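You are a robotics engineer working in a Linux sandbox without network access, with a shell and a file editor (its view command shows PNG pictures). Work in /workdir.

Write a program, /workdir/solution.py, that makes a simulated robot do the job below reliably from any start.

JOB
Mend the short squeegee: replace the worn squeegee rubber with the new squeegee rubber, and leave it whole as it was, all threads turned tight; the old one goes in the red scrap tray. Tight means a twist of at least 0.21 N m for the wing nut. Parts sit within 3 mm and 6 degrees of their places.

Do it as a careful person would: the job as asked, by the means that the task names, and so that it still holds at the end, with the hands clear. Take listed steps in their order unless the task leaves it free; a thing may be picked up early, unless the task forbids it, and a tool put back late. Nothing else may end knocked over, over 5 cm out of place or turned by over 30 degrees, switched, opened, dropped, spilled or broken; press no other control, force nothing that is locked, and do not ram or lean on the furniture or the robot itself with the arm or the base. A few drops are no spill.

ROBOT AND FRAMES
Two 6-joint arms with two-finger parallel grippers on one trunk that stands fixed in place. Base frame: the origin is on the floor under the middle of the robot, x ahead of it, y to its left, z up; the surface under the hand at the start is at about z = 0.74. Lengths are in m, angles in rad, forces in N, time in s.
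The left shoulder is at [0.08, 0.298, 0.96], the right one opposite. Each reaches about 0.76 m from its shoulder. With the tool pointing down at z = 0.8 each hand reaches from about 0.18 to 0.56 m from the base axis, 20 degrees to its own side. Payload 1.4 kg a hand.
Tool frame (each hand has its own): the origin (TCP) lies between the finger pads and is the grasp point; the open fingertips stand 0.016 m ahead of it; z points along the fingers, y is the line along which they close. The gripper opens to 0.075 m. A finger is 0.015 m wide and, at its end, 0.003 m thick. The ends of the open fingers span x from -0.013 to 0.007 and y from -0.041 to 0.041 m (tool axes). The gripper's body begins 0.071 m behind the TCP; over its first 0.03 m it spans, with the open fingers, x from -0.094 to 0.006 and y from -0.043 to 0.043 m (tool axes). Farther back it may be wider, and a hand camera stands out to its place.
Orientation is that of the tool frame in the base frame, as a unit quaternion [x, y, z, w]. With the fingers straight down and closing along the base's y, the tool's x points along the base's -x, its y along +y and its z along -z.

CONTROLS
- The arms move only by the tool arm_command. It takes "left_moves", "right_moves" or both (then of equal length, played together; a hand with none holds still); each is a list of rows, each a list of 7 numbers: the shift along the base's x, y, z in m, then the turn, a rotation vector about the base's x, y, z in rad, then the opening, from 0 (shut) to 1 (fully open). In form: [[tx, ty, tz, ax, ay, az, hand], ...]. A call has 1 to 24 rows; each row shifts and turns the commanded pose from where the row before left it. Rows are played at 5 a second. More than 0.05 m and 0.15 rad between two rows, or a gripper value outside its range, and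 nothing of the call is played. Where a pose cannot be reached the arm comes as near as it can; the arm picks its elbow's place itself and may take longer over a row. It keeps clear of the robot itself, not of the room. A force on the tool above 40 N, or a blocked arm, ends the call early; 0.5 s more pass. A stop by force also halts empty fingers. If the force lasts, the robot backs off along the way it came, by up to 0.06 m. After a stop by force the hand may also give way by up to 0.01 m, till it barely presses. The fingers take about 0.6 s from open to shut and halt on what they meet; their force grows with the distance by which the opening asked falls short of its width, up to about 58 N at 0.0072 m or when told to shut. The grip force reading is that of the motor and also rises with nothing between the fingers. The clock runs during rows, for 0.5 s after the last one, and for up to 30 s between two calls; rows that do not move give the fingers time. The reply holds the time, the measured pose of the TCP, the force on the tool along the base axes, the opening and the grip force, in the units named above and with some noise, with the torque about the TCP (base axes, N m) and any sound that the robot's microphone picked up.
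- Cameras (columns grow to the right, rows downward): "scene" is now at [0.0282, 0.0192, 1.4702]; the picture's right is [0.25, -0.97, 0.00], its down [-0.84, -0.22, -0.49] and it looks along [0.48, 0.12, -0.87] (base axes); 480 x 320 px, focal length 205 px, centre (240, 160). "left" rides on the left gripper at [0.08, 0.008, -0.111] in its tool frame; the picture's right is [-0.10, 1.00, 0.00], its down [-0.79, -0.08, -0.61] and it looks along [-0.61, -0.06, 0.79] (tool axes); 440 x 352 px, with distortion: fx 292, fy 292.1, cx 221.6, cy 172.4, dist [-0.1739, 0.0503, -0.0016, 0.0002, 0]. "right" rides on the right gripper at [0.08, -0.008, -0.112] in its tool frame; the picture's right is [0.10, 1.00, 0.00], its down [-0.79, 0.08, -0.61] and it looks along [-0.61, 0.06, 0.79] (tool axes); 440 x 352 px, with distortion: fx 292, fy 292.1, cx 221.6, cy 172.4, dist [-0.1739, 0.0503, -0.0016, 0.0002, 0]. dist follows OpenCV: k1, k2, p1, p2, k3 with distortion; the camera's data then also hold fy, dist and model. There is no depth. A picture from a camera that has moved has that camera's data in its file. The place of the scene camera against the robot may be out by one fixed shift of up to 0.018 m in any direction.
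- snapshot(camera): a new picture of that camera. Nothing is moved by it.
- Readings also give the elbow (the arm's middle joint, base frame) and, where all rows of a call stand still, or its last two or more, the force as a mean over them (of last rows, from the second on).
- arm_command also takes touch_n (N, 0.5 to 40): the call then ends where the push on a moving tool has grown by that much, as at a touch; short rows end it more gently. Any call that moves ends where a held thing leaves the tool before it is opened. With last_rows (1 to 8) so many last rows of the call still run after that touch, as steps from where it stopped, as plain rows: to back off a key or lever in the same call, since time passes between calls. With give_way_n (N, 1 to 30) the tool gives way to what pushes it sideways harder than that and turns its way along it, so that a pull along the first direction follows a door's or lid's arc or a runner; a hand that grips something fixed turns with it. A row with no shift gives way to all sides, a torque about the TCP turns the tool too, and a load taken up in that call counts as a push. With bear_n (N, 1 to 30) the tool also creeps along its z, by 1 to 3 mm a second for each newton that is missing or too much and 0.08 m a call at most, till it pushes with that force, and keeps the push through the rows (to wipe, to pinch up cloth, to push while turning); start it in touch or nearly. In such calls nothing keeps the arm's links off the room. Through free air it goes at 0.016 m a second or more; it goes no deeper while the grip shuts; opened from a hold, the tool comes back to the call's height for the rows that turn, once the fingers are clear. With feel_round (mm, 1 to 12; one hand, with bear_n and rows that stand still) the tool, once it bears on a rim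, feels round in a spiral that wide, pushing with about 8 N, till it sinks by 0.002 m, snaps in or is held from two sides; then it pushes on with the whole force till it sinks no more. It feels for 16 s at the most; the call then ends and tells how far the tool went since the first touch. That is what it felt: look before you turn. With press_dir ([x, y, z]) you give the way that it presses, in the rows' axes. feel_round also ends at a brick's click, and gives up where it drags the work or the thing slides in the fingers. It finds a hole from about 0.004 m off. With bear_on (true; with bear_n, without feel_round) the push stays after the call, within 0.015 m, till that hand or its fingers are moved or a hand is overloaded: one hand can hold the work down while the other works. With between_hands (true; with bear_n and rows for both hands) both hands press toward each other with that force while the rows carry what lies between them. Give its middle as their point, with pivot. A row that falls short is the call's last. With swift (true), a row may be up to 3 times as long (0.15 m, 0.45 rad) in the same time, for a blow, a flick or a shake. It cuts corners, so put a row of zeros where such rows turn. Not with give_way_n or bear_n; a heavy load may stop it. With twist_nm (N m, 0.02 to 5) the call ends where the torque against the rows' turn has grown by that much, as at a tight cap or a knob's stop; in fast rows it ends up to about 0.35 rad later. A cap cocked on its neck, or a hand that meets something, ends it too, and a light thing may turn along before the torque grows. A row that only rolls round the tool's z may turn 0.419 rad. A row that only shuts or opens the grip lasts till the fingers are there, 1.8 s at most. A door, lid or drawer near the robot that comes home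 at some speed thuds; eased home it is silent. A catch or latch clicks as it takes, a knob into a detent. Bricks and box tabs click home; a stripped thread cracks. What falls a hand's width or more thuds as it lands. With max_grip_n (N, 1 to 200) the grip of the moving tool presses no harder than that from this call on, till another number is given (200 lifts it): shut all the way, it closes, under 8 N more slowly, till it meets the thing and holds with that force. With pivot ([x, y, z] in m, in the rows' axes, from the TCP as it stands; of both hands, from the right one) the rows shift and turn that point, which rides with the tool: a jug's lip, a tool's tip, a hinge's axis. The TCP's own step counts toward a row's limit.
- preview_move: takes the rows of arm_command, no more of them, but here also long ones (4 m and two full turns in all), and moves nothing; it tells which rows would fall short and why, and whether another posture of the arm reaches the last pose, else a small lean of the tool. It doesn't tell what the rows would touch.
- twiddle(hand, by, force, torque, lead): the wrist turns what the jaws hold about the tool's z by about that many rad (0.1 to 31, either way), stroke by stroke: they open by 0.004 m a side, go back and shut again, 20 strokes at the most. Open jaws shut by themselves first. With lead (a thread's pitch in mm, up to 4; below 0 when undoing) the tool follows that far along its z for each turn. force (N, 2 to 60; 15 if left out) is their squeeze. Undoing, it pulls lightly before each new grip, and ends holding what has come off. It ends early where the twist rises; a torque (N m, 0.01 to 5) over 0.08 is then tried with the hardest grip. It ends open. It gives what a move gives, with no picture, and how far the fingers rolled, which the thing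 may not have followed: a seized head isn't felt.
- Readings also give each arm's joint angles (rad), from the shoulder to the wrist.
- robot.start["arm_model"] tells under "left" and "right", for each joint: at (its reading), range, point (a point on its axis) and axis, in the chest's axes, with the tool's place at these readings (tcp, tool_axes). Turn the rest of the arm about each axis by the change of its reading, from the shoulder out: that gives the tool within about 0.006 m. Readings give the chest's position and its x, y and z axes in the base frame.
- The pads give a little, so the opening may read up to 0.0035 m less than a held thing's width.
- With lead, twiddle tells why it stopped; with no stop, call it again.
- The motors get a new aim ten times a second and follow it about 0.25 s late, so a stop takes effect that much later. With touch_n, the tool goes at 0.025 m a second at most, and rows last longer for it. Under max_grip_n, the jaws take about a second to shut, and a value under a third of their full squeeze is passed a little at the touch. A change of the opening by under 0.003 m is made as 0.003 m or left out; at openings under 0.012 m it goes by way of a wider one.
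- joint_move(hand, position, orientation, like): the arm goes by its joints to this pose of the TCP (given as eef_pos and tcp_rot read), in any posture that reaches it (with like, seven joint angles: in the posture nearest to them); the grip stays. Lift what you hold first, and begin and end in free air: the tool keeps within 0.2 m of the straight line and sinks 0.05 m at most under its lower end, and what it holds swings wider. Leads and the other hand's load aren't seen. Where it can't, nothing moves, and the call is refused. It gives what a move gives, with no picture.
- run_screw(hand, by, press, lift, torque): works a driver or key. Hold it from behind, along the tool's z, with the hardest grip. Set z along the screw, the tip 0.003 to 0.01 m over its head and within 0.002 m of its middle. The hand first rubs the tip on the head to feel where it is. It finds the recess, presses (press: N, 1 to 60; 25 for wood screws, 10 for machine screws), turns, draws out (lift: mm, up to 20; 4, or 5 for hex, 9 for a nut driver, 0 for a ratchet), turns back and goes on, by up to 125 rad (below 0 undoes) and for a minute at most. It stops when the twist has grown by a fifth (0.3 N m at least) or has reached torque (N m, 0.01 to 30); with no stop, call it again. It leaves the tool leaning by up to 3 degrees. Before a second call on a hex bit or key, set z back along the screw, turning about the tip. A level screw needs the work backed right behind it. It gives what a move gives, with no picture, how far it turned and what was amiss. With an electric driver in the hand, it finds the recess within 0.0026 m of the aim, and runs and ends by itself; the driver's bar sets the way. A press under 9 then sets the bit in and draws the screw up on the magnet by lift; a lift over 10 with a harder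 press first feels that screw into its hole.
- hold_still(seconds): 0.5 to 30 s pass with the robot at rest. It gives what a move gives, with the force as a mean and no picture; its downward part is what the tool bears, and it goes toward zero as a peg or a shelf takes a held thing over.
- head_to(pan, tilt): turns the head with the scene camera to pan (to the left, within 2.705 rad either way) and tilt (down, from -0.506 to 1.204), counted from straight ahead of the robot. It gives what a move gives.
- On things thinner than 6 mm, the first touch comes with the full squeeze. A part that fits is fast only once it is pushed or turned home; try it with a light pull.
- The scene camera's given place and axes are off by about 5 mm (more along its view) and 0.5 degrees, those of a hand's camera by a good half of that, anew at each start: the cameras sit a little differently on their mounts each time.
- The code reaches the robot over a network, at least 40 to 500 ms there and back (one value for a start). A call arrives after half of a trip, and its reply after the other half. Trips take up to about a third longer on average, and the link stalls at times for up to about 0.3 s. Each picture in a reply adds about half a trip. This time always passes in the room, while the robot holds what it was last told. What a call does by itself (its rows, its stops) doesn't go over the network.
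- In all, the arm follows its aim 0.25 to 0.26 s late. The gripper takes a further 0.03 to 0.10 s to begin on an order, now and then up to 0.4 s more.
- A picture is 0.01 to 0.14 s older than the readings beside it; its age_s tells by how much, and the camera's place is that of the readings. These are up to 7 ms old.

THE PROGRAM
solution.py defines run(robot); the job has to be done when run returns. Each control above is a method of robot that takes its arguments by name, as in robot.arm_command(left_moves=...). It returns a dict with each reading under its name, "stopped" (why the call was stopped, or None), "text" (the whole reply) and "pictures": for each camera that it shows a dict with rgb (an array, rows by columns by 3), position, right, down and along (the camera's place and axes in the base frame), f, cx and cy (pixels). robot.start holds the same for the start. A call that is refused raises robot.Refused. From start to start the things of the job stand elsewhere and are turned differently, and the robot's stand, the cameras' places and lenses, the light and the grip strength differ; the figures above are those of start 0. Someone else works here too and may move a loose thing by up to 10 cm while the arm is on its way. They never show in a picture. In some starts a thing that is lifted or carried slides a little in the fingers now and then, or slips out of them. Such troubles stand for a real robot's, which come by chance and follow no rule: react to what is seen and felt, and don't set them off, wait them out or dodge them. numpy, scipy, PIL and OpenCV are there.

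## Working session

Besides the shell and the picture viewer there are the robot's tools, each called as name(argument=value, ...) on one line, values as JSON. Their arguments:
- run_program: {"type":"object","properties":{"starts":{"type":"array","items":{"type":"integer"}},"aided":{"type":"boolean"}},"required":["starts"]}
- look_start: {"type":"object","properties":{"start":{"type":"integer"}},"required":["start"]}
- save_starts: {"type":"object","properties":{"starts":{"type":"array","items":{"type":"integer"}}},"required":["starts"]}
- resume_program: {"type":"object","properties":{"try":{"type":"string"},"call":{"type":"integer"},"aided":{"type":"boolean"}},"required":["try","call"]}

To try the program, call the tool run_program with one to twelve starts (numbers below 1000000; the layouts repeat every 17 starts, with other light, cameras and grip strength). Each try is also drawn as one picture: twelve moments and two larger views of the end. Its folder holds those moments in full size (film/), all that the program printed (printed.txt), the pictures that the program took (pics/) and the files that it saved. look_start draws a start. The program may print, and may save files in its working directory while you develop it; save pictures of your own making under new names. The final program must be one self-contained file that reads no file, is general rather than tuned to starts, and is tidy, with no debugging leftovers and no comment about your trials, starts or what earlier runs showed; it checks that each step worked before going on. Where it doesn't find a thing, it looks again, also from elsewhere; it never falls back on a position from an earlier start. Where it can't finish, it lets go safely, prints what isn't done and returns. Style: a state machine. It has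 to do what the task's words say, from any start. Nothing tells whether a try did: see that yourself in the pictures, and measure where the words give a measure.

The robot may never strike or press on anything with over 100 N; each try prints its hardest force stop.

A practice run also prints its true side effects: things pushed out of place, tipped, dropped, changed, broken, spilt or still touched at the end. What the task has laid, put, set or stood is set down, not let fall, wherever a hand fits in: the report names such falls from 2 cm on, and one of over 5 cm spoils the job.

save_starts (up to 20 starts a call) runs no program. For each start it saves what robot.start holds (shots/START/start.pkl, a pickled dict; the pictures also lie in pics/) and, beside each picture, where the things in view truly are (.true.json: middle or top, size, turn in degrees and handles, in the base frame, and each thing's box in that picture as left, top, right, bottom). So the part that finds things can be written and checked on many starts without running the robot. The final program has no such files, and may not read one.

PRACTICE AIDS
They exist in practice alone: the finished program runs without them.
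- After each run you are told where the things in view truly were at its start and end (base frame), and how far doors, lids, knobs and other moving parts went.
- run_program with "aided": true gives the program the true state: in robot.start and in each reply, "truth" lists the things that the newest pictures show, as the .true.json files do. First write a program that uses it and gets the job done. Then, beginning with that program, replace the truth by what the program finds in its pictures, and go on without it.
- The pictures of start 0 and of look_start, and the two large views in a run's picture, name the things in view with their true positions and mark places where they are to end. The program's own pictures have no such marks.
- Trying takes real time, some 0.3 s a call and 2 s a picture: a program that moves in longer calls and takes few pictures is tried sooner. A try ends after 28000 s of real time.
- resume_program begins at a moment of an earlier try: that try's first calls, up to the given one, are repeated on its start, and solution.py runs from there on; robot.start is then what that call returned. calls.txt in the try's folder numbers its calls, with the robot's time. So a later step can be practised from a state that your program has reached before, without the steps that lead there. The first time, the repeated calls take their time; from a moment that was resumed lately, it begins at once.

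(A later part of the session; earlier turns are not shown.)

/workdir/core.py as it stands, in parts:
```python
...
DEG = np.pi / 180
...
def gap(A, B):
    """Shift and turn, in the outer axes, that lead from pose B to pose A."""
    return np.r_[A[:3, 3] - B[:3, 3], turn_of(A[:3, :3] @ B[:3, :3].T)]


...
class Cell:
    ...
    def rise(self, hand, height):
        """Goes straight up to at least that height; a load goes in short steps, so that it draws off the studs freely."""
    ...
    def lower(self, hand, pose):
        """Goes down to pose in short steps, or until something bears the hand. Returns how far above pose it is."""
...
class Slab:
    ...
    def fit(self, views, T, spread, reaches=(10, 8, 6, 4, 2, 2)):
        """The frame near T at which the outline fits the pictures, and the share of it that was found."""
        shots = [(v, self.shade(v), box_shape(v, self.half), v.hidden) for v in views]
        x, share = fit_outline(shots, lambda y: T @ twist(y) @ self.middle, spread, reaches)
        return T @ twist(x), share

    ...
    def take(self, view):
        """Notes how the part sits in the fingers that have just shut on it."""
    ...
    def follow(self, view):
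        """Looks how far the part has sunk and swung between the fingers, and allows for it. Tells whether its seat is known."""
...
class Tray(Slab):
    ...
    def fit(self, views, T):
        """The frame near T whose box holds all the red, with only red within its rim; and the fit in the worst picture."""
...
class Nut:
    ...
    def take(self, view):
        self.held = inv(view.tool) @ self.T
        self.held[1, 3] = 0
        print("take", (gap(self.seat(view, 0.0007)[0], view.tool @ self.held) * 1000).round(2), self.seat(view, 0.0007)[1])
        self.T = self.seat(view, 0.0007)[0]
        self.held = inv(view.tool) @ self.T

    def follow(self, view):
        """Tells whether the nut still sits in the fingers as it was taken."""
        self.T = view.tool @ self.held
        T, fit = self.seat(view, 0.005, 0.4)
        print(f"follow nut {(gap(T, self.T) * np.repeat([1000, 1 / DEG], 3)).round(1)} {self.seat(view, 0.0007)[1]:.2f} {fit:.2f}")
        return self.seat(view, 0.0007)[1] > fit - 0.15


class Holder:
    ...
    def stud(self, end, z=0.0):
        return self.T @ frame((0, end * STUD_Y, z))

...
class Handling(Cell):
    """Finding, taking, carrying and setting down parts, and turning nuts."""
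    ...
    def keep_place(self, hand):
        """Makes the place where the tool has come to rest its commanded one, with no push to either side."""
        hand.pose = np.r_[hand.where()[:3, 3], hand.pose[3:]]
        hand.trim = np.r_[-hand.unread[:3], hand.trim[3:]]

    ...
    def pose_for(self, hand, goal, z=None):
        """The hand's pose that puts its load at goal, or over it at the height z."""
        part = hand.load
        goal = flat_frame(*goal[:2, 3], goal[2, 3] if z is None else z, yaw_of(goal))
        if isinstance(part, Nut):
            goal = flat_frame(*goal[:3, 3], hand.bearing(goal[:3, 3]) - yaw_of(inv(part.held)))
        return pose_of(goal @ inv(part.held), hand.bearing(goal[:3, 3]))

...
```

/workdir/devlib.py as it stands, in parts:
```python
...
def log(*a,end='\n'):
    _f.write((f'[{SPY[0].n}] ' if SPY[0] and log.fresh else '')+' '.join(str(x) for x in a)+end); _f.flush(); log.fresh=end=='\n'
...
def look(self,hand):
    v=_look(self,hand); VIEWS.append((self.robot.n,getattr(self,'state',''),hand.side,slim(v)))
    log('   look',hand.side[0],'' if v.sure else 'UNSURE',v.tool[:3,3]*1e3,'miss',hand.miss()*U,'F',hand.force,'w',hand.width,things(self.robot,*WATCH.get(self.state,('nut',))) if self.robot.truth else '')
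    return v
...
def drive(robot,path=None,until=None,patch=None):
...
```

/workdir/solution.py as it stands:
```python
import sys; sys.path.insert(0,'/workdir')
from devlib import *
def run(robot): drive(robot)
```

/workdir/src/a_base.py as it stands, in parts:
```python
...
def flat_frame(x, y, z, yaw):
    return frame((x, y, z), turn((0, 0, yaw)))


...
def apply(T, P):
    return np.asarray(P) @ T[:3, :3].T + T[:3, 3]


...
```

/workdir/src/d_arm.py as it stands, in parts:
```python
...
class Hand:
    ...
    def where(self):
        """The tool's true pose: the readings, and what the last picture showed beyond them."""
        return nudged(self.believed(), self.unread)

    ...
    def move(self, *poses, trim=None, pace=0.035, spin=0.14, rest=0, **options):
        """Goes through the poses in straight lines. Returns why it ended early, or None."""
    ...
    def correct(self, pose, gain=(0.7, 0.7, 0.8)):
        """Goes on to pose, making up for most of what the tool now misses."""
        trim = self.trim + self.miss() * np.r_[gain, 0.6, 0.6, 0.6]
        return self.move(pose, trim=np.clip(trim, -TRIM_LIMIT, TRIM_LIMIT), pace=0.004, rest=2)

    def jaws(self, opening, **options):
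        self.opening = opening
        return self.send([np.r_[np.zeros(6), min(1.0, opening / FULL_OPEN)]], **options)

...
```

```bash
cd /workdir && cat src/d_arm.py src/e_cell.py
```

```text
# ---------------------------------------------------------------- the arms

class Chain:
    """The joints of one arm; its tool frames lie between the fingertips."""

    def __init__(self, model, chest):
        self.used = [i for i, axis in enumerate(model["axis"]) if np.linalg.norm(axis) > 0.5]
        self.at = np.array(model["at"])[self.used]
        self.range = np.array(model["range"])[self.used]
        self.points = apply(chest, np.array(model["point"])[self.used])
        self.axes = unit(np.array(model["axis"], float)[self.used]) @ chest[:3, :3].T
        axes = Rotation.from_matrix(np.array(model["tool_axes"]).T).as_matrix()
        self.tool = chest @ frame(model["tcp"], axes) @ frame((0, 0, TIP))

    def forward(self, q):
        T, axes, points = np.eye(4), [], []
        for axis, point, angle in zip(self.axes, self.points, q - self.at):
            axes.append(T[:3, :3] @ axis)
            points.append(apply(T, point))
            R = turn(axis * angle)
            T = T @ frame(point - R @ point, R)
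        T = T @ self.tool
        return T, np.c_[np.cross(axes, T[:3, 3] - points), axes].T

    def inverse(self, T, q):
        """The joint angles for T, from the guess q, and whether they reach it."""
        for _ in range(40):
            now, J = self.forward(q)
            e = gap(T, now)
            if abs(e).max() < 2e-5:
                return q, True
            step = np.linalg.solve(J.T @ J + 2e-6 * np.eye(6), J.T @ e)
            q = q + step * min(1.0, 0.4 / abs(step).max())
            q[2] = max(q[2], 0.05)
        return q, False


class Hand:
    """One arm. It learns from its pictures how its true poses differ from its readings."""
    # Joint offsets, sag of three joints, the work frame's place, the tool's seat against its camera.
    SPREAD = np.r_[[0.04] * 6, [0.04] * 3, [0.02] * 3, 0.004, 0.004, 0.06, [0.0008] * 3, [0.005] * 3]

    def __init__(self, robot, side):
        self.robot, self.side = robot, side
        self.sign = 1 if side == "left" else -1
        start = robot.start
        self.chain = Chain(start["arm_model"][side], frame(start["chest position"], np.array(start["chest axes"]).T))
        self.note(start)
        self.aim, self.opening = self.read, self.width
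        self.mount = inv(self.read) @ View(start["pictures"][side]).read
        self.load = None
        self.parked = False
        self.pose = np.zeros(5)
        self.forget()

    def forget(self):
        """Begins with the plain readings."""
        self.work = frame((0, 0, -BOARD_TOP))
        self.camera_shift = np.eye(4)
        self.errors, self.unread = np.zeros(len(self.SPREAD)), np.zeros(6)
        self.sights, self.tone = [], None
        self.take_pose()

    def note(self, reply):
        def value(name):
            return reply[f"{self.side}_{name}"]

        self.reply = reply
        self.read = frame(value("eef_pos"), Rotation.from_quat(value("tcp_rot")).as_matrix()) @ frame((0, 0, TIP))
        self.q = np.array(value("joint angles"))[self.chain.used]
        self.width, self.squeeze = value("width"), value("gripper_force")
        self.force = np.array(reply.get(f"{self.side}_mean force", value("ft_force")))
        self.moment = np.array(value("moment"))

    # -- readings and true poses

    def bend(self, J):
        return self.errors[:6] + np.r_[0, self.errors[6:9] * J[2, 1:4], 0, 0]

    def model(self, read, q):
        """The true pose at a reading, and its derivative by the errors."""
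        plain, J = self.chain.forward(q)
        bent, K = self.chain.forward(q + self.bend(J))
        outer = twist(self.errors[9:15]) @ self.work
        T = outer @ bent @ inv(plain) @ read @ twist(self.errors[15:])
        K = np.kron(np.eye(2), outer[:3, :3]) @ K
        lever = np.eye(6)
        lever[:3, 3:] = np.cross(T[:3, 3], np.eye(3))
        return T, np.c_[K, K[:, 1:4] * J[2, 1:4], lever, np.kron(np.eye(2), T[:3, :3])]

    def reading_for(self, T, q):
        """The reading at which the tool truly is at T, its joint angles, and whether the arm gets there."""
        bent = inv(twist(self.errors[9:15]) @ self.work) @ T @ inv(twist(self.errors[15:]))
        q, reached = self.chain.inverse(bent, q)
        now, J = self.chain.forward(q)
        q = q - self.bend(J)
        return self.chain.forward(q)[0] @ inv(now) @ bent, q, reached

    def believed(self):
        return self.model(self.read, self.q)[0]

    def where(self):
        """The tool's true pose: the readings, and what the last picture showed beyond them."""
        return nudged(self.believed(), self.unread)

    def bears(self):
        """Whether the tool presses down by more than the joints' friction shows."""
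        return self.force[2] > 4.5

    def spans(self, part):
        """Whether the fingers are as far apart as the part is wide."""
        return -0.0035 < self.width - part.width < 0.0015

    def twisting(self):
        """The torque with which the wrist strives to turn clockwise, its own friction included."""
        return (self.moment[2] - gap(self.aim, self.read)[5] * WRIST_STIFFNESS) / 2

    def learn(self, rounds=2):
        noise = np.repeat([0.001, 0.003], 3)
        for _ in range(rounds):
            A, g = np.diag(self.SPREAD ** -2.0), -self.errors / self.SPREAD ** 2
            for k, (view, q) in enumerate(self.sights):
                T, J = self.model(view.read @ inv(self.mount), q)
                e = gap(self.tool_in(view), T) / noise
                J = J / noise[:, None]
                weight = 1 / (1 + e @ e / 30) if k < len(self.sights) - 1 and len(self.sights) > 8 else 1.0
                A, g = A + weight * J.T @ J, g + weight * J.T @ e
            self.errors = self.errors + np.linalg.solve(A, g)

    def tool_in(self, view):
        return view.T @ inv(self.mount) @ self.camera_shift

    def picture(self):
        """A picture, with the camera's pose as the readings suggest it."""
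        view = View(self.robot.snapshot(camera=self.side)["pictures"][self.side])
        view.T = self.model(view.read @ inv(self.mount), self.q)[0] @ inv(self.camera_shift) @ self.mount
        view.tone = self.tone
        return view

    def calibrate_camera(self, views):
        """Finds where the fingertips are before the camera: they alone stay dark in all pictures. Tells whether it did."""
        view, image = views[-1], np.percentile([darkness(v) for v in views], 30, axis=0).astype(np.float32)
        saved, outline = view.T, finger_outline(self.width)
        view.T = self.mount
        uv, normal = outline_pixels(view, np.eye(4), outline)
        steps = np.stack(np.meshgrid(*[np.arange(-20, 21)] * 2), -1).reshape(-1, 1, 2)
        contrast = sample(image, uv + steps - 2 * normal) - sample(image, uv + steps + 2 * normal)
        best = steps[np.argmax(np.clip(contrast, -30, 30).sum(1)), 0]
        guess = frame(self.mount[:3, :2] @ (best / view.f) * inv(self.mount)[2, 3])
        x, share = fit_outline([(view, image, lambda T: outline, None)], lambda y: guess @ twist(y),
                               np.repeat([0.004, 0.004], 3), (5, 3, 2, 2))
        view.T = saved
        if share > 0.75:
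            self.camera_shift = guess @ twist(x)
        return share > 0.75

    # -- reach

    def shoulder(self):
        return apply(self.work, self.chain.points[0] + (0, 0, 0.04))

    def bearing(self, point):
        """The direction from the shoulder to a point; the wrist turns equally far to both sides of it."""
        return np.arctan2(*(point[:2] - self.shoulder()[:2])[::-1])

    def cant(self, pose):
        """The small turn toward the shoulder that keeps the elbow bent at the edge of the arm's reach."""
        arm = apply(tool_frame(pose), (-0.044, 0, -0.25)) - self.shoulder()
        return unit(np.cross(arm, (0, 0, 1))) * np.clip((np.linalg.norm(arm) - 0.522) / 0.25, 0, 0.1)

    def frame_of(self, pose):
        return nudged(tool_frame(pose), np.r_[0, 0, 0, self.cant(pose)])

    def guess_joints(self, pose):
        bearing = self.bearing(pose)
        return np.array([-self.sign * (bearing - yaw_of(self.work)), 0.7, 1.3, 1.1, np.pi / 2, self.sign * (pose[3] - bearing)])

    def margin(self, pose):
        """How far the joints stay from their limits and the elbow from straight; below zero, out of reach."""
        _, q, reached = self.reading_for(self.frame_of(pose), self.guess_joints(pose))
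        spare = np.minimum(q - self.chain.range[:, 0], self.chain.range[:, 1] - q) - 0.05
        return min(spare.min(), (spare[2] - 0.1) / 4 - np.linalg.norm(self.cant(pose))) if reached else -1.0

    # -- moving

    def take_pose(self):
        """Goes on from where the tool is."""
        self.pose = np.r_[pose_of(self.where(), self.sign * (self.q[5] - self.q[0]) + yaw_of(self.work))[:4], self.pose[4]]
        self.trim = gap(self.model(self.aim, self.q)[0], self.frame_of(self.pose))

    def send(self, rows, **options):
        """Plays rows. Returns why they ended early, or None."""
        for k in range(0, len(rows), 24):
            self.note(self.robot.arm_command(**{f"{self.side}_moves": np.asarray(rows[k:k + 24]).tolist()}, **options))
            why = self.reply["stopped"] or ("out of reach" if "out of reach" in self.reply["text"] else None)
            if why:
                self.note(self.robot.hold_still(seconds=0.5))
                self.aim = self.read
                self.take_pose()
                return why
        return None

    def rows_to(self, pose, trim, pace, spin):
        """The rows that lead to pose. They are rounded as the robot rounds them, so that aim stays its commanded pose."""
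        delta, q, rows, back = pose - self.pose, self.q, [], frame((0, 0, -TIP))
        n = int(np.ceil(max(np.linalg.norm(delta[:3]) / pace, np.linalg.norm(delta[3:]) / spin, 1)))
        last = self.aim @ back
        lag = gap(self.reading_for(nudged(self.frame_of(self.pose), self.trim), q)[0] @ back, last)
        for s in np.arange(1, n + 1) / n:
            aim, q, _ = self.reading_for(nudged(self.frame_of(self.pose + s * delta), self.trim + s * (trim - self.trim)), q)
            step = gap(nudged(aim @ back, -lag * (1 - s)), last)
            parts = int(np.ceil(max(np.linalg.norm(step[:3]) / 0.049, np.linalg.norm(step[3:]) / max(0.148, spin * 1.04), 1)))
            step = np.r_[(step[:3] / parts).round(4), (step[3:] / parts).round(3)]
            rows += [np.r_[step, min(1.0, self.opening / FULL_OPEN)]] * parts
            last = nudged(last, step * parts)
        self.pose, self.trim, self.aim = pose, trim, last @ inv(back)
        return rows

    def move(self, *poses, trim=None, pace=0.035, spin=0.14, rest=0, **options):
        """Goes through the poses in straight lines. Returns why it ended early, or None."""
        rows = []
        for pose in poses:
            rows += self.rows_to(np.array(pose, float), self.trim if trim is None else trim, pace, spin)
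        rows += [np.r_[np.zeros(6), rows[-1][6]]] * rest
        if spin > 0.15:
            options["swift"] = True
        return self.send(rows, **options)

    def miss(self):
        return gap(self.frame_of(self.pose), self.where())

    def correct(self, pose, gain=(0.7, 0.7, 0.8)):
        """Goes on to pose, making up for most of what the tool now misses."""
        trim = self.trim + self.miss() * np.r_[gain, 0.6, 0.6, 0.6]
        return self.move(pose, trim=np.clip(trim, -TRIM_LIMIT, TRIM_LIMIT), pace=0.004, rest=2)

    def jaws(self, opening, **options):
        self.opening = opening
        return self.send([np.r_[np.zeros(6), min(1.0, opening / FULL_OPEN)]], **options)

    def shifted(self, x=0.0, y=0.0, z=0.0, yaw=0.0):
        return self.pose + (x, y, z, yaw, 0)


# ---------------------------------------------------------------- the workplace

class Cell:
    """The two hands, the board's map, and looking."""
    # The left hand's poses for mapping the board: x, y, z and yaw in degrees. The right hand's are mirrored.
    SURVEY = [(-0.07, 0.03, 0.15, 0), (-0.07, 0.1, 0.14, -40), (-0.03, 0.06, 0.11, -90), (-0.05, 0.2, 0.12, -80),
              (-0.07, 0.24, 0.13, 0), (-0.01, 0.14, 0.08, 30), (-0.085, 0.08, 0.07, 0), (-0.085, 0.0, 0.07, -90)]

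    def __init__(self, robot):
        self.robot = robot
        self.hands = [Hand(robot, "left"), Hand(robot, "right")]
        self.board = Board()

    def other(self, hand):
        return self.hands[hand is self.hands[0]]

    def park(self, hand):
        """Takes a hand up and aside."""
        p = apply(twist(hand.errors[9:15]) @ hand.work, (0.24, 0.36 * hand.sign, BOARD_TOP + 0.19))
        self.rise(hand, 0.065)
        hand.unread = np.zeros(6)
        hand.move((*p, yaw_of(hand.work), 0), trim=np.zeros(6), pace=0.045, spin=0.2)
        hand.parked = True

    def find_squeegee_from_afar(self):
        """Sets the work frame roughly, from the head's camera."""
        for head in (None, (0.0, 1.0), (0.35, 0.95), (-0.35, 0.95), (0.0, 0.7)):
            if head:
                for hand in self.hands:
                    if not hand.parked:
                        self.park(hand)
                self.robot.head_to(pan=head[0], tilt=head[1])
            view = View(self.robot.snapshot(camera="scene")["pictures"]["scene"])
            view.T = frame((0, 0, -BOARD_TOP)) @ view.read
            ground = np.stack(np.meshgrid(np.linspace(0.2, 0.65, 40), np.linspace(-0.4, 0.4, 60), 0), -1).reshape(-1, 3)
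            uv = view.pixels(ground)
            ground, (u, v) = ground[view.inside(uv)], uv[view.inside(uv)].round().astype(int).T
            bright = view.lightness[v, u] > np.percentile(view.lightness[v, u], 60) - 0.3
            warm = view.warmth[v, u] > np.percentile(view.warmth[v, u][bright], 10) + 0.2
            if (bright & warm).sum() < 50:
                continue
            view.tone = view.tone_at(ground[bright & warm])
            T, fit = find_pattern([view], BAR_TOP, (0.42, 0.0), 0.35, np.arange(-45, 46, 3) * DEG, SQUEEGEE_PATTERN, 0.003)
            print(f"head camera: squeegee at {T[:2, 3].round(3)}, fit {fit:.2f}")
            if fit > 0.45:
                for hand in self.hands:
                    hand.work = inv(frame((0, 0, BOARD_TOP - BAR_TOP)) @ T)
                    hand.take_pose()
                return
        raise Trouble("the squeegee was not found")

    def rebase(self, origin, scale=1.0):
        self.board.rebase(origin, scale)
        for hand in self.hands:
            hand.work = inv(origin) @ hand.work
            hand.learn(3)
            hand.take_pose()

    def centre_on_bar(self):
        """Ties the work frame and its scale to the clamp bar as it lies on the studs."""
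        rough, _ = find_pattern(self.board.views, BAR_TOP, (0, 0), 0.04, np.arange(-8, 8.1) * DEG, SQUEEGEE_PATTERN, 0.001)
        rough[2, 3] = 0

        def place(x):
            return rough @ flat_frame(x[0], x[1], 0, x[2]) @ np.diag([1 + x[3]] * 3 + [1]) @ frame((0, 0, BAR_TOP - BAR_HALF[2]))

        shots = [(v, darkness(v), box_shape(v, BAR_HALF), v.hidden) for v in self.board.views
                 if v.inside(v.pixels([(0, -0.03, BAR_TOP), (0, 0.03, BAR_TOP)])).any()]
        x, share = fit_outline(shots, place, (0.004, 0.004, 0.03, 0.03), (8, 6, 4, 2, 2))
        print(f"bar: off by {(place(x)[:2, 3] * 1000).round(1)} mm, {x[2] / DEG:.2f} degrees, scale {x[3] * 100:.2f} %, share {share:.2f}")
        if share < 0.4:
            raise Trouble("the clamp bar was not made out")
        self.rebase(rough @ flat_frame(x[0], x[1], 0, x[2]), 1 + x[3])

    def finger_mask(self, hand, view):
        T, mask = hand.tool_in(view), np.zeros((view.h, view.w), np.uint8)
        for s in (-1, 1):
            for (z0, back0, thick0), (z1, back1, thick1) in (((0.001, -0.007, 0.004), (-0.02, -0.025, 0.008)),
                                                             ((-0.02, -0.025, 0.008), (-0.07, -0.07, 0.03))):
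                P = [(x, s * (hand.width / 2 + y), z) for z, back, thick in ((z0, back0, thick0), (z1, back1, thick1))
                     for x in (back, 0.007) for y in (-0.0005, thick)]
                cv2.fillConvexPoly(mask, cv2.convexHull(view.pixels(apply(T, P)).round().astype(np.int32)), 1)
        mask[int(view.pixels(apply(T, (0.007, 0, -0.075)))[1]):] = 1
        return cv2.dilate(mask, disk(2))

    def within_reach(self, hand, pose):
        """The pose, drawn toward the shoulder as far as needed."""
        pose = np.array(pose, float)
        for _ in range(20):
            if hand.margin(pose) > 0.05:
                break
            pose[:2] += 0.015 * unit((hand.shoulder() - pose[:3])[:2])
        return pose

    def survey(self):
        """Maps the board with both hands' cameras, and learns the arms' errors on the way."""
        front = np.stack(np.meshgrid(np.linspace(-0.14, -0.05, 20), np.linspace(-0.3, 0.3, 60), 0), -1).reshape(-1, 3)
        first = max(self.hands, key=lambda h: h.margin((-0.06, 0, 0.15, 0, 0)))
        for hand in (first, self.other(first)):
            s, hand.parked = hand.sign, False
            for x, y, z, yaw in self.SURVEY:
                hand.move(self.within_reach(hand, (x, s * y, z, s * yaw * DEG, 0)), rest=1)
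                view = hand.picture()
                if hand.tone is None:
                    view.tone = hand.tone = view.tone_at(front)
                view.hidden = self.finger_mask(hand, view)
                if not self.board.views:
                    T, fit = find_pattern([view], BAR_TOP, (0, 0), 0.07, np.arange(-12, 12.1, 1) * DEG, SQUEEGEE_PATTERN, 0.001)
                    print(f"hand camera: squeegee at {T[:2, 3].round(3)}, fit {fit:.2f}")
                    if fit < 0.3:
                        continue
                    view.T = inv(frame((0, 0, -BAR_TOP)) @ T) @ view.T
                    view.mark_wood(0.006)
                elif not self.board.locate(view, 0.06 if len(hand.sights) < 3 else 0.025):
                    print("survey: picture not placed", hand.side, x, y)
                    continue
                self.board.views.append(view)
                hand.sights.append((view, hand.q))
                self.board.adjust(3 if len(self.board.views) < 5 else 0)
                if len(self.board.views) == 3:
                    self.centre_on_bar()
                hand.learn(3)
            if len(hand.sights) < 5 or not hand.calibrate_camera([view for view, _ in hand.sights]):
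                raise Trouble(f"the {hand.side} hand could not find its bearings")
            hand.learn(3)
            if hand is first:
                self.park(hand)
        self.board.adjust(4)
        self.centre_on_bar()

    def look(self, hand):
        """A picture. It is sure where the board told its camera's pose; else that rests on the readings."""
        view = hand.picture()
        guess = view.T
        for reach in (0.008, 0.02):
            view.T = guess
            if self.board.locate(view, reach) and np.linalg.norm(gap(view.T, guess) * np.repeat([1, 0.2], 3)) < 0.015:
                view.sure = True
                break
        else:
            view.T = guess
        view.hidden = self.finger_mask(hand, view)
        view.tool = hand.tool_in(view)
        hand.unread = gap(view.tool, hand.believed())
        return view

    def check(self, hand, why):
        """Raises Trouble where a move ended early or the load has left the fingers."""
        part = hand.load
        if part and why:
            hand.jaws(0)
        if part and hand.width < 0.002:
            hand.load = None
            part.T = flat_frame(*(hand.where() @ part.held)[:2, 3], 0, yaw_of(hand.where() @ part.held))
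            part.lost = True
            raise Trouble(f"the {part.name} slipped out of the fingers")
        if why:
            raise Trouble(f"the {hand.side} arm was stopped: {why}")

    def rise(self, hand, height):
        """Goes straight up to at least that height; a load goes in short steps, so that it draws off the studs freely."""
        if not hand.load and hand.pose[2] < height - 0.002:
            self.check(hand, hand.move(np.r_[hand.pose[:2], height, hand.pose[3:]], trim=hand.trim / 2, pace=0.008))
        for _ in range(12):
            if hand.where()[2, 3] > height - (0.003 if hand.load else 0.01):
                break
            self.check(hand, hand.correct(hand.shifted(z=np.clip(height - hand.pose[2], 0, 0.007)), (0.8, 0.8, 0.5)))

    def travel(self, hand, pose, opening=None):
        """Goes up, across and down to pose, with the other hand out of the way."""
        other = self.other(hand)
        if not other.parked:
            self.park(other)
        hand.parked = False
        height = CARRY_HEIGHT + GRIP_HEIGHT if hand.load else 0.065
        self.rise(hand, height)
        hand.opening = hand.opening if opening is None else opening
        hand.unread = np.zeros(6)
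        above = np.r_[pose[:2], max(height, pose[2]), pose[3:]]
        trim = np.r_[0, 0, np.clip(hand.trim[2] / 2, 0, 0.004), 0, 0, 0]
        pace, spin = (0.015, 0.14) if hand.load else (0.03, 0.25)
        self.check(hand, hand.move(above, trim=trim, pace=pace, spin=spin, rest=1))
        if pose[2] < height - 1e-6:
            self.check(hand, hand.move(pose, pace=0.006, rest=1))

    def lower(self, hand, pose):
        """Goes down to pose in short steps, or until something bears the hand. Returns how far above pose it is."""
        for _ in range(int((hand.pose[2] - pose[2]) / 0.003) + 4):
            arrived = hand.pose[2] < pose[2] + 1e-6
            step = np.r_[pose[:2], max(pose[2], hand.pose[2] - 0.003), pose[3:]]
            self.check(hand, hand.correct(step, (0.4, 0.4, 0.6 * arrived)))
            lag = -hand.miss()[2]
            if hand.bears() and lag > 0.003 or lag > 0.008 or step[2] == pose[2] and (lag < 0.002 or hand.bears()):
                break
        return hand.where()[2, 3] - pose[2]
```

```bash
cd /workdir && cat src/a_base.py src/f_parts.py
```

```text
import cv2
import numpy as np
from scipy.optimize import least_squares
from scipy.spatial.transform import Rotation

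# Work frame: origin on the board between the two studs, x toward the handle, y along the bar, z up.
BOARD_TOP = 0.749
BOARD_FRONT, BOARD_BACK, BOARD_END = -0.165, 0.105, 0.36
BENCH_TOP = -0.009
STUD_Y = 0.045
STUD_TOP = 0.036
HUB_TOP = 0.009
PLATE_TOP = 0.006
HANDLE_X = 0.047
BAR_HALF = np.array([0.011, 0.08, 0.004])
RUBBER_HALF = np.array([0.0225, 0.08, 0.0045])
RUBBER_HOLE_X = 0.0115
RUBBER_TOP = PLATE_TOP + 2 * RUBBER_HALF[2]
BAR_TOP = RUBBER_TOP + 2 * BAR_HALF[2]
TRAY_HALF = np.array([0.045, 0.1, 0.012])
TRAY_FLOOR = 0.004
THREAD_START = 0.029
THREAD_CLEARED = THREAD_START + 0.0012
PITCH = 0.001
HOLDER_BOX = (np.array([-0.036, -0.092, 0.0]), np.array([0.068, 0.092, 0.036]))
FULL_OPEN = 0.075
TIP = 0.016
DEG = np.pi / 180
LEAN = 10 * DEG
GRIP_HEIGHT = 0.003
CARRY_HEIGHT = 0.047
SWING_OPEN = 0.043
BEAR_DOWN = 0.008
LIGHT_GRIP, FULL_GRIP = 22, 200
HARD_PUSH = 12
TIGHT = 0.42
WRIST_STIFFNESS = 9.7
NUT_STIFFNESS = 0.65
TRIM_LIMIT = np.repeat([0.012, 0.08], 3)


class Trouble(Exception):
    """A step did not work."""


# ---------------------------------------------------------------- geometry

def turn(w):
    return cv2.Rodrigues(np.asarray(w, float))[0]


def turn_of(R):
    return Rotation.from_matrix(R).as_rotvec()


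def frame(p=(0, 0, 0), R=np.eye(3)):
    T = np.eye(4)
    T[:3, :3], T[:3, 3] = R, p
    return T


def twist(x):
    return frame(x[:3], turn(x[3:6]))


def flat_frame(x, y, z, yaw):
    return frame((x, y, z), turn((0, 0, yaw)))


def inv(T):
    return frame(-T[:3, :3].T @ T[:3, 3], T[:3, :3].T)


def apply(T, P):
    return np.asarray(P) @ T[:3, :3].T + T[:3, 3]


def gap(A, B):
    """Shift and turn, in the outer axes, that lead from pose B to pose A."""
    return np.r_[A[:3, 3] - B[:3, 3], turn_of(A[:3, :3] @ B[:3, :3].T)]


def nudged(T, d):
    return frame(T[:3, 3] + d[:3], turn(d[3:6]) @ T[:3, :3])


def yaw_of(T):
    return np.arctan2(-T[0, 1], T[1, 1])


def wrap(angle, period=2 * np.pi):
    return (angle + period / 2) % period - period / 2


def tool_frame(pose):
    """A pose is (x, y, z, yaw, lean): the point between the fingertips, and the lean toward the camera."""
    R = turn((0, 0, pose[3])) @ turn((0, -pose[4], 0)) @ np.diag([-1.0, 1.0, -1.0])
    return frame(pose[:3], R)


def pose_of(T, near):
    """The pose of a tool frame, with its yaw taken close to near."""
    yaw = near + wrap(yaw_of(T) - near)
    return np.r_[T[:3, 3], yaw, np.arctan2(T[:2, 2] @ (np.cos(yaw), np.sin(yaw)), -T[2, 2])]


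def tilt_of(T):
    return np.arccos(np.clip(T[2, 2], -1, 1))


def level(T):
    return flat_frame(*T[:3, 3], yaw_of(T))


def apart(A, B):
    """How far two frames are from each other, their turn counted at the distance of a stud."""
    return np.linalg.norm(gap(A, B) * np.repeat([1, STUD_Y], 3))


def unit(v):
    return v / np.linalg.norm(v, axis=-1, keepdims=True)


def disk(r):
    return cv2.getStructuringElement(cv2.MORPH_ELLIPSE, (2 * r + 1, 2 * r + 1))


def ramp(x, lo, hi):
    return np.clip((x - lo) / (hi - lo), 0, 1).astype(np.float32)


def sample(image, uv):
    return cv2.remap(image, uv.astype(np.float32), None, cv2.INTER_LINEAR, borderMode=cv2.BORDER_REPLICATE)


# ---------------------------------------------------------------- the parts

def surface(x, y):
    """The height of the bench, the board or the assembled squeegee at these places."""
    squeegee, board = abs(y) < BAR_HALF[1], (BOARD_FRONT < x) & (x < BOARD_BACK) & (abs(y) < BOARD_END)
    return np.select([squeegee & (abs(x) < BAR_HALF[0]), squeegee & (abs(x + RUBBER_HOLE_X) < RUBBER_HALF[0]),
                      squeegee & (0 < x) & (x < HANDLE_X), board], [BAR_TOP, RUBBER_TOP, PLATE_TOP, 0.0], BENCH_TOP)


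class Grip:
    """How a hand holds a part: at which point of it, how turned against it, and how leaning."""

    def __init__(self, hand, point, angle, lean, cost):
        self.hand, self.point, self.angle, self.lean, self.cost = hand, point, angle, lean, cost

    def pose(self, T, above=0.0):
        p = apply(T, self.point) + (0, 0, above)
        return np.r_[p, self.hand.bearing(p) + wrap(yaw_of(T) + self.angle - self.hand.bearing(p)), self.lean]


class Slab:
    """The clamp bar or a rubber. Its frame T lies on its underside, midway between its holes."""
    LYING = np.array([0.004, 0.006, 0.004, 0.06, 0.1, 0.05])
    NUDGED = np.array([0.003, 0.003, 1e-5, 1e-4, 1e-4, 0.03])
    holes = np.array([(0, -STUD_Y, 0), (0, STUD_Y, 0)])

    def __init__(self, name, colour, half, hole_x=0.0, z=0.0):
        self.name, self.colour, self.half = name, colour, half
        self.width, self.height = 2 * half[0], 2 * half[2]
        self.opening = self.width + 0.016
        self.middle = frame((-hole_x, 0, half[2]))
        self.T = frame((0, 0, z))
        self.lost = False
        self.held = None

    def grips(self, hand):
        """Across its width and a little toward the camera, which then sees both ends."""
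        return [Grip(hand, (self.middle[0, 3], side * offset, GRIP_HEIGHT), -side * np.pi / 2, lean * DEG, cost)
                for side in (-1, 1) for offset, lean, cost in ((0.018, 10, 0), (0.018, 17, 0.01), (0.03, 17, 0.02), (0.03, 24, 0.03))]

    def hook(self, hand, side):
        """The fingers behind the end from which they can draw it toward that side."""
        return Grip(hand, (self.middle[0, 3], -side * (self.half[1] + 0.016), GRIP_HEIGHT), -side * np.pi / 2, LEAN, 0)

    def cover(self, view):
        return view.cover(self.T @ self.middle, -self.half - 0.001, self.half + 0.001)

    def shade(self, view):
        """An image that is high on this part."""
        if self.colour == "dark":
            return darkness(view)
        return 200 * (view.greenness + (view.warmth / 2 if self.colour == "orange" else 0))

    def fit(self, views, T, spread, reaches=(10, 8, 6, 4, 2, 2)):
        """The frame near T at which the outline fits the pictures, and the share of it that was found."""
        shots = [(v, self.shade(v), box_shape(v, self.half), v.hidden) for v in views]
        x, share = fit_outline(shots, lambda y: T @ twist(y) @ self.middle, spread, reaches)
        return T @ twist(x), share

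    def seek(self, views, z, reach, swing):
        """The rough frame of the part at the height z, within reach and swing of where it was, and its fit."""
        pattern, top, fit = slab_pattern(self.colour, self.half), self.T @ self.middle, 0.0
        for far, wide, step, notch in ((reach, swing, 0.002, 3 * DEG), (0.006, 3 * DEG, 0.001, DEG)):
            yaws = yaw_of(top) + np.arange(-wide, wide + 1e-6, notch)
            top, fit = find_pattern(views, z + self.height, top[:2, 3], far, yaws, pattern, step)
        return top @ frame((0, 0, -self.half[2])) @ inv(self.middle), fit

    def turned(self, T):
        return T @ self.middle @ flat_frame(0, 0, 0, np.pi) @ inv(self.middle)

    def overlap(self, views, T):
        """How well the part's colour fills its outline at T and ends there, from 0 to 1."""
        filled, whole, box, around = 0, 300, T @ self.middle, self.half + (0.004, 0.02, 0)
        for view in views:
            colour, inside = view.colour(self.colour) * (1 - view.hidden), view.cover(box, -self.half, self.half) * (1 - view.hidden)
            filled += (colour * inside).sum()
            whole += np.maximum(inside, colour * view.cover(box, -around, around)).sum()
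        return filled / whole

    def spot(self, views, reach=0.14):
        """Finds the part in the pictures. Tells whether it did."""
        def judge(guess, spread, reaches=(20, 14, 10, 6, 4, 2, 2), bonus=0.0):
            T, share = self.fit(views, guess, spread, reaches)
            overlap = self.overlap(views, T)
            on_bench = (T @ self.middle)[0, 3] > BOARD_FRONT - 0.01 and T[2, 3] > -0.015
            return T, (share + overlap + bonus) * (share > 0.45 and overlap > 0.4 and on_bench)

        near, fit = self.seek(views, self.T[2, 3], 0.012, 6 * DEG)
        found = [(None, 0)]
        if not self.lost:
            found += [judge(self.T, self.LYING, (10, 8, 6, 4, 2, 2), 0.05), judge(near, self.LYING)]
        if max(score for _, score in found) < 1.4 or self.seek(views, self.T[2, 3], reach, np.pi / 2)[1] > fit + 0.1:
            for z in (0.0, 0.008, 0.016, 0.03):
                rough, fit = self.seek(views, z, reach, np.pi / 2)
                if fit > 0.35:
                    found.append(judge(rough, self.LYING * 2))
        T, score = max(found, key=lambda f: f[1])
        if not score:
            return False
        if self.middle[0, 3] and (self.lost or apart(T, self.T) > 0.02):
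            T = min((T, self.turned(T)), key=lambda F: self.light_in_holes(views, F))
        self.T, self.lost = T, False
        return True

    def light_in_holes(self, views, T):
        holes = apply(T, self.holes + (0, 0, self.height - 0.001))
        return sum(sample(cv2.erode(v.lightness, disk(2)), v.pixels(holes)[None]).sum() for v in views)

    def take(self, view):
        """Notes how the part sits in the fingers that have just shut on it."""
        floor = min((0.0, 0.008, PLATE_TOP, RUBBER_TOP), key=lambda z: abs(z - self.T[2, 3]))
        if tilt_of(self.T) < 2 * DEG and abs(floor - self.T[2, 3]) < 0.002:
            self.T, _ = self.fit([view], flat_frame(*self.T[:2, 3], floor, yaw_of(self.T)), self.NUDGED)
        else:
            self.T, _ = self.fit([view], self.T, self.LYING)
        self.held = inv(view.tool) @ self.T

    def edges(self, eye):
        """The edges of its top, of its holes and of the end that faces eye."""
        (x, y, _), m, top = self.half, self.middle[0, 3], self.height
        return np.vstack([line_edges((m - x, s * y, z), (m + x, s * y, z), 10) for s, z in ((-1, top), (1, top), (np.sign(eye[1]), 0))]
                         + [line_edges((m + s * x, -y, top), (m + s * x, y, top), 10) for s in (-1, 1)]
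                         + [circle_edges(0, s * STUD_Y, top, 0.0036, 14) for s in (-1, 1)])

    def follow(self, view):
        """Looks how far the part has sunk and swung between the fingers, and allows for it. Tells whether its seat is known."""
        guess, pivot = view.tool @ self.held, inv(self.held)[:3, 3] + (0, 0, 0.002)
        shots = [(view, self.edges(apply(inv(guess), view.eye)) - np.r_[pivot, 0, 0, 0])]
        (T, fit), (shifted, better) = (match_edges(shots, guess @ frame(pivot), (0, along, 0.003, 0.25, 0, 0), (1, 0.002, 0.001, 0.02, 1, 1))
                                       for along in (0, 0.012))
        known = fit > max(0.4, better - 0.07)
        if better > 0.4:
            self.held = inv(view.tool) @ (T if known else shifted) @ frame(-pivot)
        self.T = view.tool @ self.held
        print(f"follow {self.name} {(gap(self.T, guess) * np.repeat([1000, 1 / DEG], 3)).round(1)} {fit:.2f} {better:.2f}")
        return known


class Tray(Slab):
    """The scrap tray. It stands level, and is told by its red silhouette."""

    def __init__(self):
        super().__init__("scrap tray", "red", TRAY_HALF)

    def fit(self, views, T):
        """The frame near T whose box holds all the red, with only red within its rim; and the fit in the worst picture."""
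        seen = [(1 - v.hidden) * (1 - v.colour("orange")) for v in views]
        red = [v.colour("red") * s for v, s in zip(views, seen)]
        other = [s - r for s, r in zip(seen, red)]

        def totals(images, F, foot=0.0, margin=0.0):
            x, y = self.half[:2] + margin
            return np.array([image[v.cover(F, (-x, -y, foot), (x, y, self.height)) > 0].sum() for v, image in zip(views, images)])

        moves = np.stack(np.meshgrid(*[(0, 1, -1)] * 3), -1).reshape(-1, 3)
        for step in (0.016, 0.008, 0.004, 0.002, 0.001):
            for _ in range(12):
                frames = [T @ flat_frame(x, y, 0, 10 * yaw) for x, y, yaw in moves * step]
                gain = np.array([(totals(red, F) - totals(other, F, self.height)).sum() for F in frames])
                best = np.argmax(gain - 3000 * step * abs(moves).sum(1))
                T = frames[best]
                if best == 0:
                    break
        whole = totals(red, T, margin=0.03) + totals(other, T, self.height)
        return T, min((totals(red, T) / np.maximum(whole, 1))[whole > 3000], default=0.0)

    def spot(self, views, reach=0.14):
        T, fit = self.fit(views, self.T)
        if self.lost or fit < 0.8:
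            T, fit = self.fit(views, self.seek(views, 0.0, reach, np.pi / 2)[0])
        if fit > 0.75:
            self.T, self.lost = T, False
        return fit > 0.75

    def holds(self, slab):
        corners = apply(inv(self.T) @ slab.T @ slab.middle, [slab.half * (a, b, 1) for a in (-1, 1) for b in (-1, 1)])
        return not slab.lost and (abs(corners[:, :2]) < self.half[:2]).all() and corners[:, 2].max() < self.height


class Nut:
    """A wing nut. Its frame T lies under its hub, with x along the wings.

    wound is the height that it would have on its stud if the thread had no end."""
    EDGES = nut_edges()
    name, width, height, opening, holes = "wing nut", 0.0125, 0.019, 0.03, np.zeros((1, 3))

    def __init__(self, end):
        self.end = end
        self.T = flat_frame(0, end * STUD_Y, BAR_TOP, np.pi / 2)
        self.wound = BAR_TOP
        self.lost = False
        self.held = self.twin = None

    def grips(self, hand):
        """By the hub, with the wings between the fingers."""
        return [Grip(hand, (0, 0, GRIP_HEIGHT), angle, lean * DEG, cost) for angle in (0, np.pi) for lean, cost in ((10, 0), (16, 0.01))]

    def cover(self, view):
        return view.cover(self.T, (-0.016, -0.007, 0), (0.016, 0.007, self.height))

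    def match(self, views, T, reach, swing, rise=0.0):
        return match_edges([(v, self.EDGES) for v in views], T, (*np.broadcast_to(reach, 2), rise, 0, 0, swing),
                           (0.001, 0.001, 0.001, 1, 1, 0.15))

    def hubs(self, view, reach):
        """The likeliest places of a hub that stands on something, away from the studs and the other nut."""
        steps = np.arange(-reach, reach, 0.001)
        x, y = (a.ravel() for a in np.meshgrid(self.T[0, 3] + steps, self.T[1, 3] + steps))
        P = np.c_[x, y, surface(x, y)]
        free = view.inside(view.pixels(P), 12) & (np.linalg.norm(P[:, :2] - self.twin.T[:2, 3], axis=1) > 0.014)
        for stud in Slab.holes + (0, 0, STUD_TOP):
            free &= np.linalg.norm(np.cross(P + (0, 0, HUB_TOP) - stud, unit(stud - view.eye)), axis=1) > 0.004
        frames, fit = np.tile(np.eye(4), (free.sum(), 1, 1)), np.zeros(len(P), np.float32)
        frames[:, :3, 3] = P[free]
        fit[free] = np.concatenate([[]] + [edge_fit(view, self.EDGES[:44:2], frames[k:k + 4000]) for k in range(0, len(frames), 4000)])
        peaks = np.flatnonzero((fit == cv2.dilate(fit.reshape(len(steps), -1), disk(5)).ravel()) & (fit > 0.25))
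        return P[peaks[np.argsort(-fit[peaks])][:16]]

    def spot(self, views, reach=0.14):
        """Finds the nut in the pictures: where it was, on its stud, or upright somewhere near."""
        on_stud = flat_frame(0, self.end * STUD_Y, THREAD_START, yaw_of(self.T))
        T, fit = self.match(views, self.T, 0.004, np.pi / 2)
        if self.lost or fit < 0.3:
            found = [self.match(views, on_stud, 0.003, np.pi / 2)]
            found += [self.match(views, flat_frame(*p, yaw_of(self.T)), 0.001, np.pi / 2) for p in self.hubs(views[-1], reach)]
            T, fit = max(found, key=lambda f: f[1])
            if fit < 0.36:
                return False
        self.T, self.lost = T, False
        return True

    def seat(self, view, reach, swing=0.0):
        """The nut's frame between the fingers, sought within reach and swing of where it was taken, and its fit."""
        T = view.tool @ self.held
        edges = held_nut_edges(np.sign(apply(inv(T), view.eye)[0]))
        return match_edges([(view, edges)], T, (reach, 0, 0, 0, swing, 0), (reach / 8, 1, 1, 1, 0.05, 1))

    def take(self, view):
        self.held = inv(view.tool) @ self.T
        self.held[1, 3] = 0
        print("take", (gap(self.seat(view, 0.0007)[0], view.tool @ self.held) * 1000).round(2), self.seat(view, 0.0007)[1])
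        self.T = self.seat(view, 0.0007)[0]
        self.held = inv(view.tool) @ self.T

    def follow(self, view):
        """Tells whether the nut still sits in the fingers as it was taken."""
        self.T = view.tool @ self.held
        T, fit = self.seat(view, 0.005, 0.4)
        print(f"follow nut {(gap(T, self.T) * np.repeat([1000, 1 / DEG], 3)).round(1)} {self.seat(view, 0.0007)[1]:.2f} {fit:.2f}")
        return self.seat(view, 0.0007)[1] > fit - 0.15


class Holder:
    """The squeegee's holder; it has a little play between its cleats."""

    def __init__(self):
        self.T = np.eye(4)

    def stud(self, end, z=0.0):
        return self.T @ frame((0, end * STUD_Y, z))

    def spot(self, views, ends, foot):
        """Finds the studs that show from the height foot up, in pictures from two sides. Tells whether it did."""
        shots = [(v, np.vstack([stud_edges(v.eye - (0, end * STUD_Y, 0), foot) + (0, end * STUD_Y, 0, 0, 0, 0) for end in ends]))
                 for v in views]
        T, fit = match_edges(shots, np.eye(4), (0.003, 0.003, 0, 0, 0, 0.02 * (len(ends) > 1)), (0.0005, 0.0005, 1, 1, 1, 0.01))
        print(f"studs {ends}: {(T[:2, 3] * 1000).round(2)} {yaw_of(T) / DEG:.2f} fit {fit:.2f}")
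        if fit > 0.25:
            self.T = T
        return fit > 0.25
```

```bash
cd /workdir && ls runs | tail -32 | tr '\n' ' '; echo; ls -la e*.py; ls runs/036_start21 | head -30; grep -n "=== STATE" runs/036_start21/dev.txt; cat lg.sh; cat ed.py
```

```text
027_start7 028_start7 029_start14 030_start14 031_start14 032_start9 033_start9 034_start13 034_start15 034_start16 034_start17 034_start18 034_start22 034_start23 034_start24 034_start25 034_start27 034_start28 034_start43 035_start27 036_start18 036_start19 036_start20 036_start21 036_start29 036_start30 036_start31 036_start32 036_start33 036_start34 036_start35 036_start36 
-rw-r--r-- 1 agent agent 1240 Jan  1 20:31 e1.py
-rw-r--r-- 1 agent agent 2676 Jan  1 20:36 e2.py
-rw-r--r-- 1 agent agent 2018 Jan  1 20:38 e3.py
-rw-r--r-- 1 agent agent  968 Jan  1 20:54 e4.py
-rw-r--r-- 1 agent agent 3012 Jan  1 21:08 e5.py
-rw-r--r-- 1 agent agent  312 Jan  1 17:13 ed.py
calls.txt
dev.txt
film
film.png
pics
printed.txt
s_170.pkl
s_195.pkl
s_314.pkl
s_337.pkl
s_37.pkl
s_370.pkl
s_402.pkl
s_588.pkl
s_635.pkl
s_673.pkl
s_809.pkl
s_851.pkl
s_987.pkl
s_995.pkl
solution.py
views.pkl
1:[0] === STATE survey_bench 1 clock 0 pics 0 real 0
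8:[37] === STATE unscrew_nut 1 clock 43.7 pics 17 real 89
31:[170] === STATE remove_nut 1 clock 275.2 pics 22 real 355
41:[195] === STATE unscrew_nut -1 clock 304.1 pics 29 real 390
64:[314] === STATE remove_nut -1 clock 507.7 pics 34 real 638
73:[337] === STATE remove_bar -1 clock 534.7 pics 40 real 674
84:[370] === STATE scrap_old -1 clock 571.0 pics 49 real 730
98:[402] === STATE fit_new -1 clock 609.5 pics 57 real 776
194:[588] === STATE fit_bar -1 clock 797.1 pics 93 real 1059
221:[635] === STATE fit_nut -1 clock 846.1 pics 106 real 1117
245:[673] === STATE tighten_nut -1 clock 887.5 pics 117 real 1163
271:[809] === STATE fit_nut 1 clock 1112.4 pics 125 real 1459
297:[851] === STATE tighten_nut 1 clock 1160.7 pics 137 real 1511
323:[987] === STATE inspect 1 clock 1385.8 pics 145 real 1796
#!/bin/bash
# lg.sh run from to [grep -v pattern]
awk -v a=$2 -v b=$3 '{n=substr($1,2)+0; if(n>=a && n<=b) print}' runs/$1/dev.txt | grep -v "${4:-@@@@}" | sed "s/  */ /g; s/\[ /[/g; s/ \]/]/g; s/('wing nut', /(n/g; s/('squeegee ', /(h/g; s/('clamp bar', /(b/g; s/('new squee', /(new/g; s/('worn sque', /(old/g; s/('red scrap', /(t/g; s/, /,/g" | cut -c1-${W:-230}
def sub(f,a,b):
    f='/workdir/'+f; s=open(f).read(); assert s.count(a)==1,(f,a,s.count(a)); open(f,'w').write(s.replace(a,b))
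def between(f,a,b,new):
    f='/workdir/'+f; s=open(f).read(); assert s.count(a)==1,(f,a,s.count(a)); i=s.index(a); j=s.index(b,i) if b else len(s); open(f,'w').write(s[:i]+new+s[j:])
```

```bash
cd /workdir && ls runs/035*; cat runs/035*/solution.py 2>/dev/null | head -60; grep -n "short of seat" runs/036_start21/dev.txt | cut -c1-120 | head -40
```

```text
calls.txt
dev.txt
film
film.png
pics
printed.txt
solution.py
views.pkl
import sys; sys.path.insert(0,'/workdir')
from devlib import *
rng=np.random.default_rng(1)
def experiment(job,h,pose0):
    robot=job.robot
    def short(): return h.where()[2,3]-pose0[2]
    for trial in range(30):
        bias=np.r_[rng.uniform(-0.0015,0.0015,2),0,rng.uniform(-0.8,0.8)*DEG,0]*(trial>2)
        pose=pose0+bias
        h.correct(np.r_[pose[:2],h.pose[2],pose[3:]],(0.8,0.8,0))
        s=job.lower(h,pose)
        mode=('sway','peck','swayyaw')[trial%3]
        log('--',trial,mode,(bias*[1e3,1e3,1,1/DEG,1]).round(1),'%.1f'%(s*1e3),h.force)
        if s>0.004:
            if mode.startswith('sway'):
                base=h.pose.copy(); w0=h.where()
                for k in range(20):
                    r=0.002+0.00025*k; a=k*100*DEG
                    h.move(base+np.r_[r*np.cos(a),r*np.sin(a),0,(mode=='swayyaw')*(1+k/10)*DEG*np.sin(k*2.5),0],pace=0.003,rest=1)
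                    log('     ',k,(gap(h.where(),w0)*U).round(1),h.force)
                    if short()<s-0.002: break
                s=job.lower(h,pose); log('   => sway',k,'%.1f'%(s*1e3))
            else:
                for k in range(12):
                    f=np.r_[rng.uniform(-0.0015,0.0015,2),0,rng.uniform(-0.8,0.8)*DEG,0]
                    job.keep_place(h); h.move(h.shifted(z=0.005),rest=1)
                    h.correct(np.r_[(pose+f)[:2],h.pose[2],(pose+f)[3:]],(0.8,0.8,0))
                    s=job.lower(h,pose+f); log('     ',k,(f*[1e3,1e3,1,1/DEG,1]).round(1),'%.1f'%(s*1e3))
                    if s<0.004: break
                log('   => peck',k,'%.1f'%(s*1e3))
        job.keep_place(h); job.rise(h,0.031); job.new.follow(job.look(h))
    raise RuntimeError
def run(robot):
    Handling.slide_home=experiment
    drive(robot,'/workdir/runs/034_start27/s_384.pkl')
122:[447] short of seat 8.9 felt 9.3 [-2.07  1.64 14.44]
125:[453] short of seat 8.7 felt 10.0 [-3.02  0.49 12.68]
128:[459] short of seat 8.9 felt 10.1 [-1.22  0.4  14.02]
131:[465] short of seat 8.8 felt 10.0 [-3.73  1.5  14.88]
134:[471] short of seat 8.9 felt 10.4 [-1.47  0.47 12.69]
137:[477] short of seat 9.5 felt 9.8 [-2.18  1.33 16.42]
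140:[483] short of seat 8.8 felt 11.0 [-4.09  3.28 14.49]
143:[489] short of seat 8.6 felt 9.7 [-3.27  1.43 15.44]
146:[495] short of seat 8.9 felt 9.7 [-3.9   3.79 15.76]
149:[501] short of seat 8.6 felt 10.3 [ 0.69 -1.28 16.38]
152:[507] short of seat 9.0 felt 9.9 [ 0.26 -0.37 15.58]
155:[513] short of seat 9.3 felt 10.5 [-3.51  3.18 11.39]
158:[519] short of seat 8.8 felt 10.5 [-3.4   2.26 13.3 ]
161:[525] short of seat 9.1 felt 9.9 [-4.34  1.92 16.84]
164:[531] short of seat 8.7 felt 10.6 [ 0.5  -2.44 15.63]
167:[537] short of seat 8.8 felt 10.1 [ 0.23 -0.7  16.34]
170:[543] short of seat 8.6 felt 10.1 [ 1.27 -1.16 13.56]
173:[549] short of seat 9.0 felt 9.2 [-3.08  4.85  9.62]
176:[555] short of seat 9.0 felt 8.8 [-0.85  2.43 12.83]
179:[561] short of seat 9.2 felt 9.7 [-1.56  1.31 15.51]
182:[567] short of seat 9.5 felt 10.8 [ 1.08 -1.45 14.28]
185:[573] short of seat 8.5 felt 10.6 [-3.43  1.54 14.98]
188:[579] short of seat 9.0 felt 9.7 [-2.84  0.63 13.72]
191:[585] short of seat 9.4 felt 11.1 [ 1.09 -0.68 12.89]
218:[632] short of seat -0.1 felt 1.9 [-2.66  1.66  6.07]
244:[671] short of seat 0.1 felt 1.4 [ 0.23 -0.23  5.73]
296:[849] short of seat 0.1 felt 1.3 [ 2.36 -2.13  7.85]
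```

```bash
cd /workdir && cat > solution.py <<'EOF'
import sys; sys.path.insert(0,'/workdir')
from devlib import *
rng=np.random.default_rng(1)
def experiment(self,hand,end,seat):
    part=hand.load
    def short():
        part.follow(self.look(hand)); return apply(part.T, part.holes)[:, 2].max() - seat
    core_print=core.print
    for trial in range(24):
        mode=('int','loose')[trial%2]
        bias=np.r_[rng.uniform(-0.001,0.001,2),0,rng.uniform(-0.5,0.5)*DEG,0]*(trial>1)
        pose=self.pose_for(hand,self.holder.stud(0),seat-0.0015)+bias
        hand.correct(np.r_[pose[:2],hand.pose[2],pose[3:]],(0.8,0.8,0))
        self.lower(hand,pose); s=short()
        log('--',trial,mode,(bias*[1e3,1e3,1,1/DEG,1]).round(1),'%.1f'%(s*1e3),hand.force,(gap(part.T,self.holder.stud(0,seat))*U).round(1))
        if s>0.004:
            if mode=='int':
                for k in range(1,16):
                    radius=0.0006*np.sqrt(k%8)
                    goal=self.holder.stud(end) @ flat_frame(radius*np.cos(2.4*k),radius*np.sin(2.4*k),0,0.7*DEG*np.sin(k))
                    pose=self.pose_for(hand,goal,seat-0.0015)
                    hand.pose[2]=hand.where()[2,3]; hand.trim[2]=-hand.unread[2]
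                    hand.move(np.r_[pose[:2],hand.pose[2]+0.007,pose[3:]],rest=1)
                    hand.correct(hand.pose,(0.8,0.8,0))
                    self.lower(hand,pose); s=short()
                    log('     ',k,'%.1f'%(s*1e3),(gap(goal,self.holder.stud(0))*U).round(1)[[0,1,5]],(gap(part.T,self.holder.stud(0,seat))*U).round(1),hand.trim*U)
                    if s<0.004: break
                log('   => int',k,'%.1f'%(s*1e3))
            else:
                for k in range(1,5):
                    self.keep_place(hand)
                    hand.jaws(hand.width+0.006); hand.load=None
                    v=self.look(hand); part.T,share=part.fit([v],part.T,part.LYING*2,(20,14,10,6,4,2,2))
                    g=gap(part.T,self.holder.stud(0,seat))*U
                    log('     ',k,g.round(1),share)
                    log('   => loose',k,'%.1f'%g[2],'%.1f'%g[3])
                    if g[2]<3:
                        self.lower(hand,pose)
                    hand.jaws(0,max_grip_n=200); part.take(self.look(hand)); hand.load=part
                    break
        self.keep_place(hand); self.rise(hand,0.031); part.follow(self.look(hand))
    raise RuntimeError
def run(robot):
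    Handling.slide_home=experiment
    drive(robot,'/workdir/runs/036_start21/s_402.pkl')
EOF
```

```text
(no output)
```

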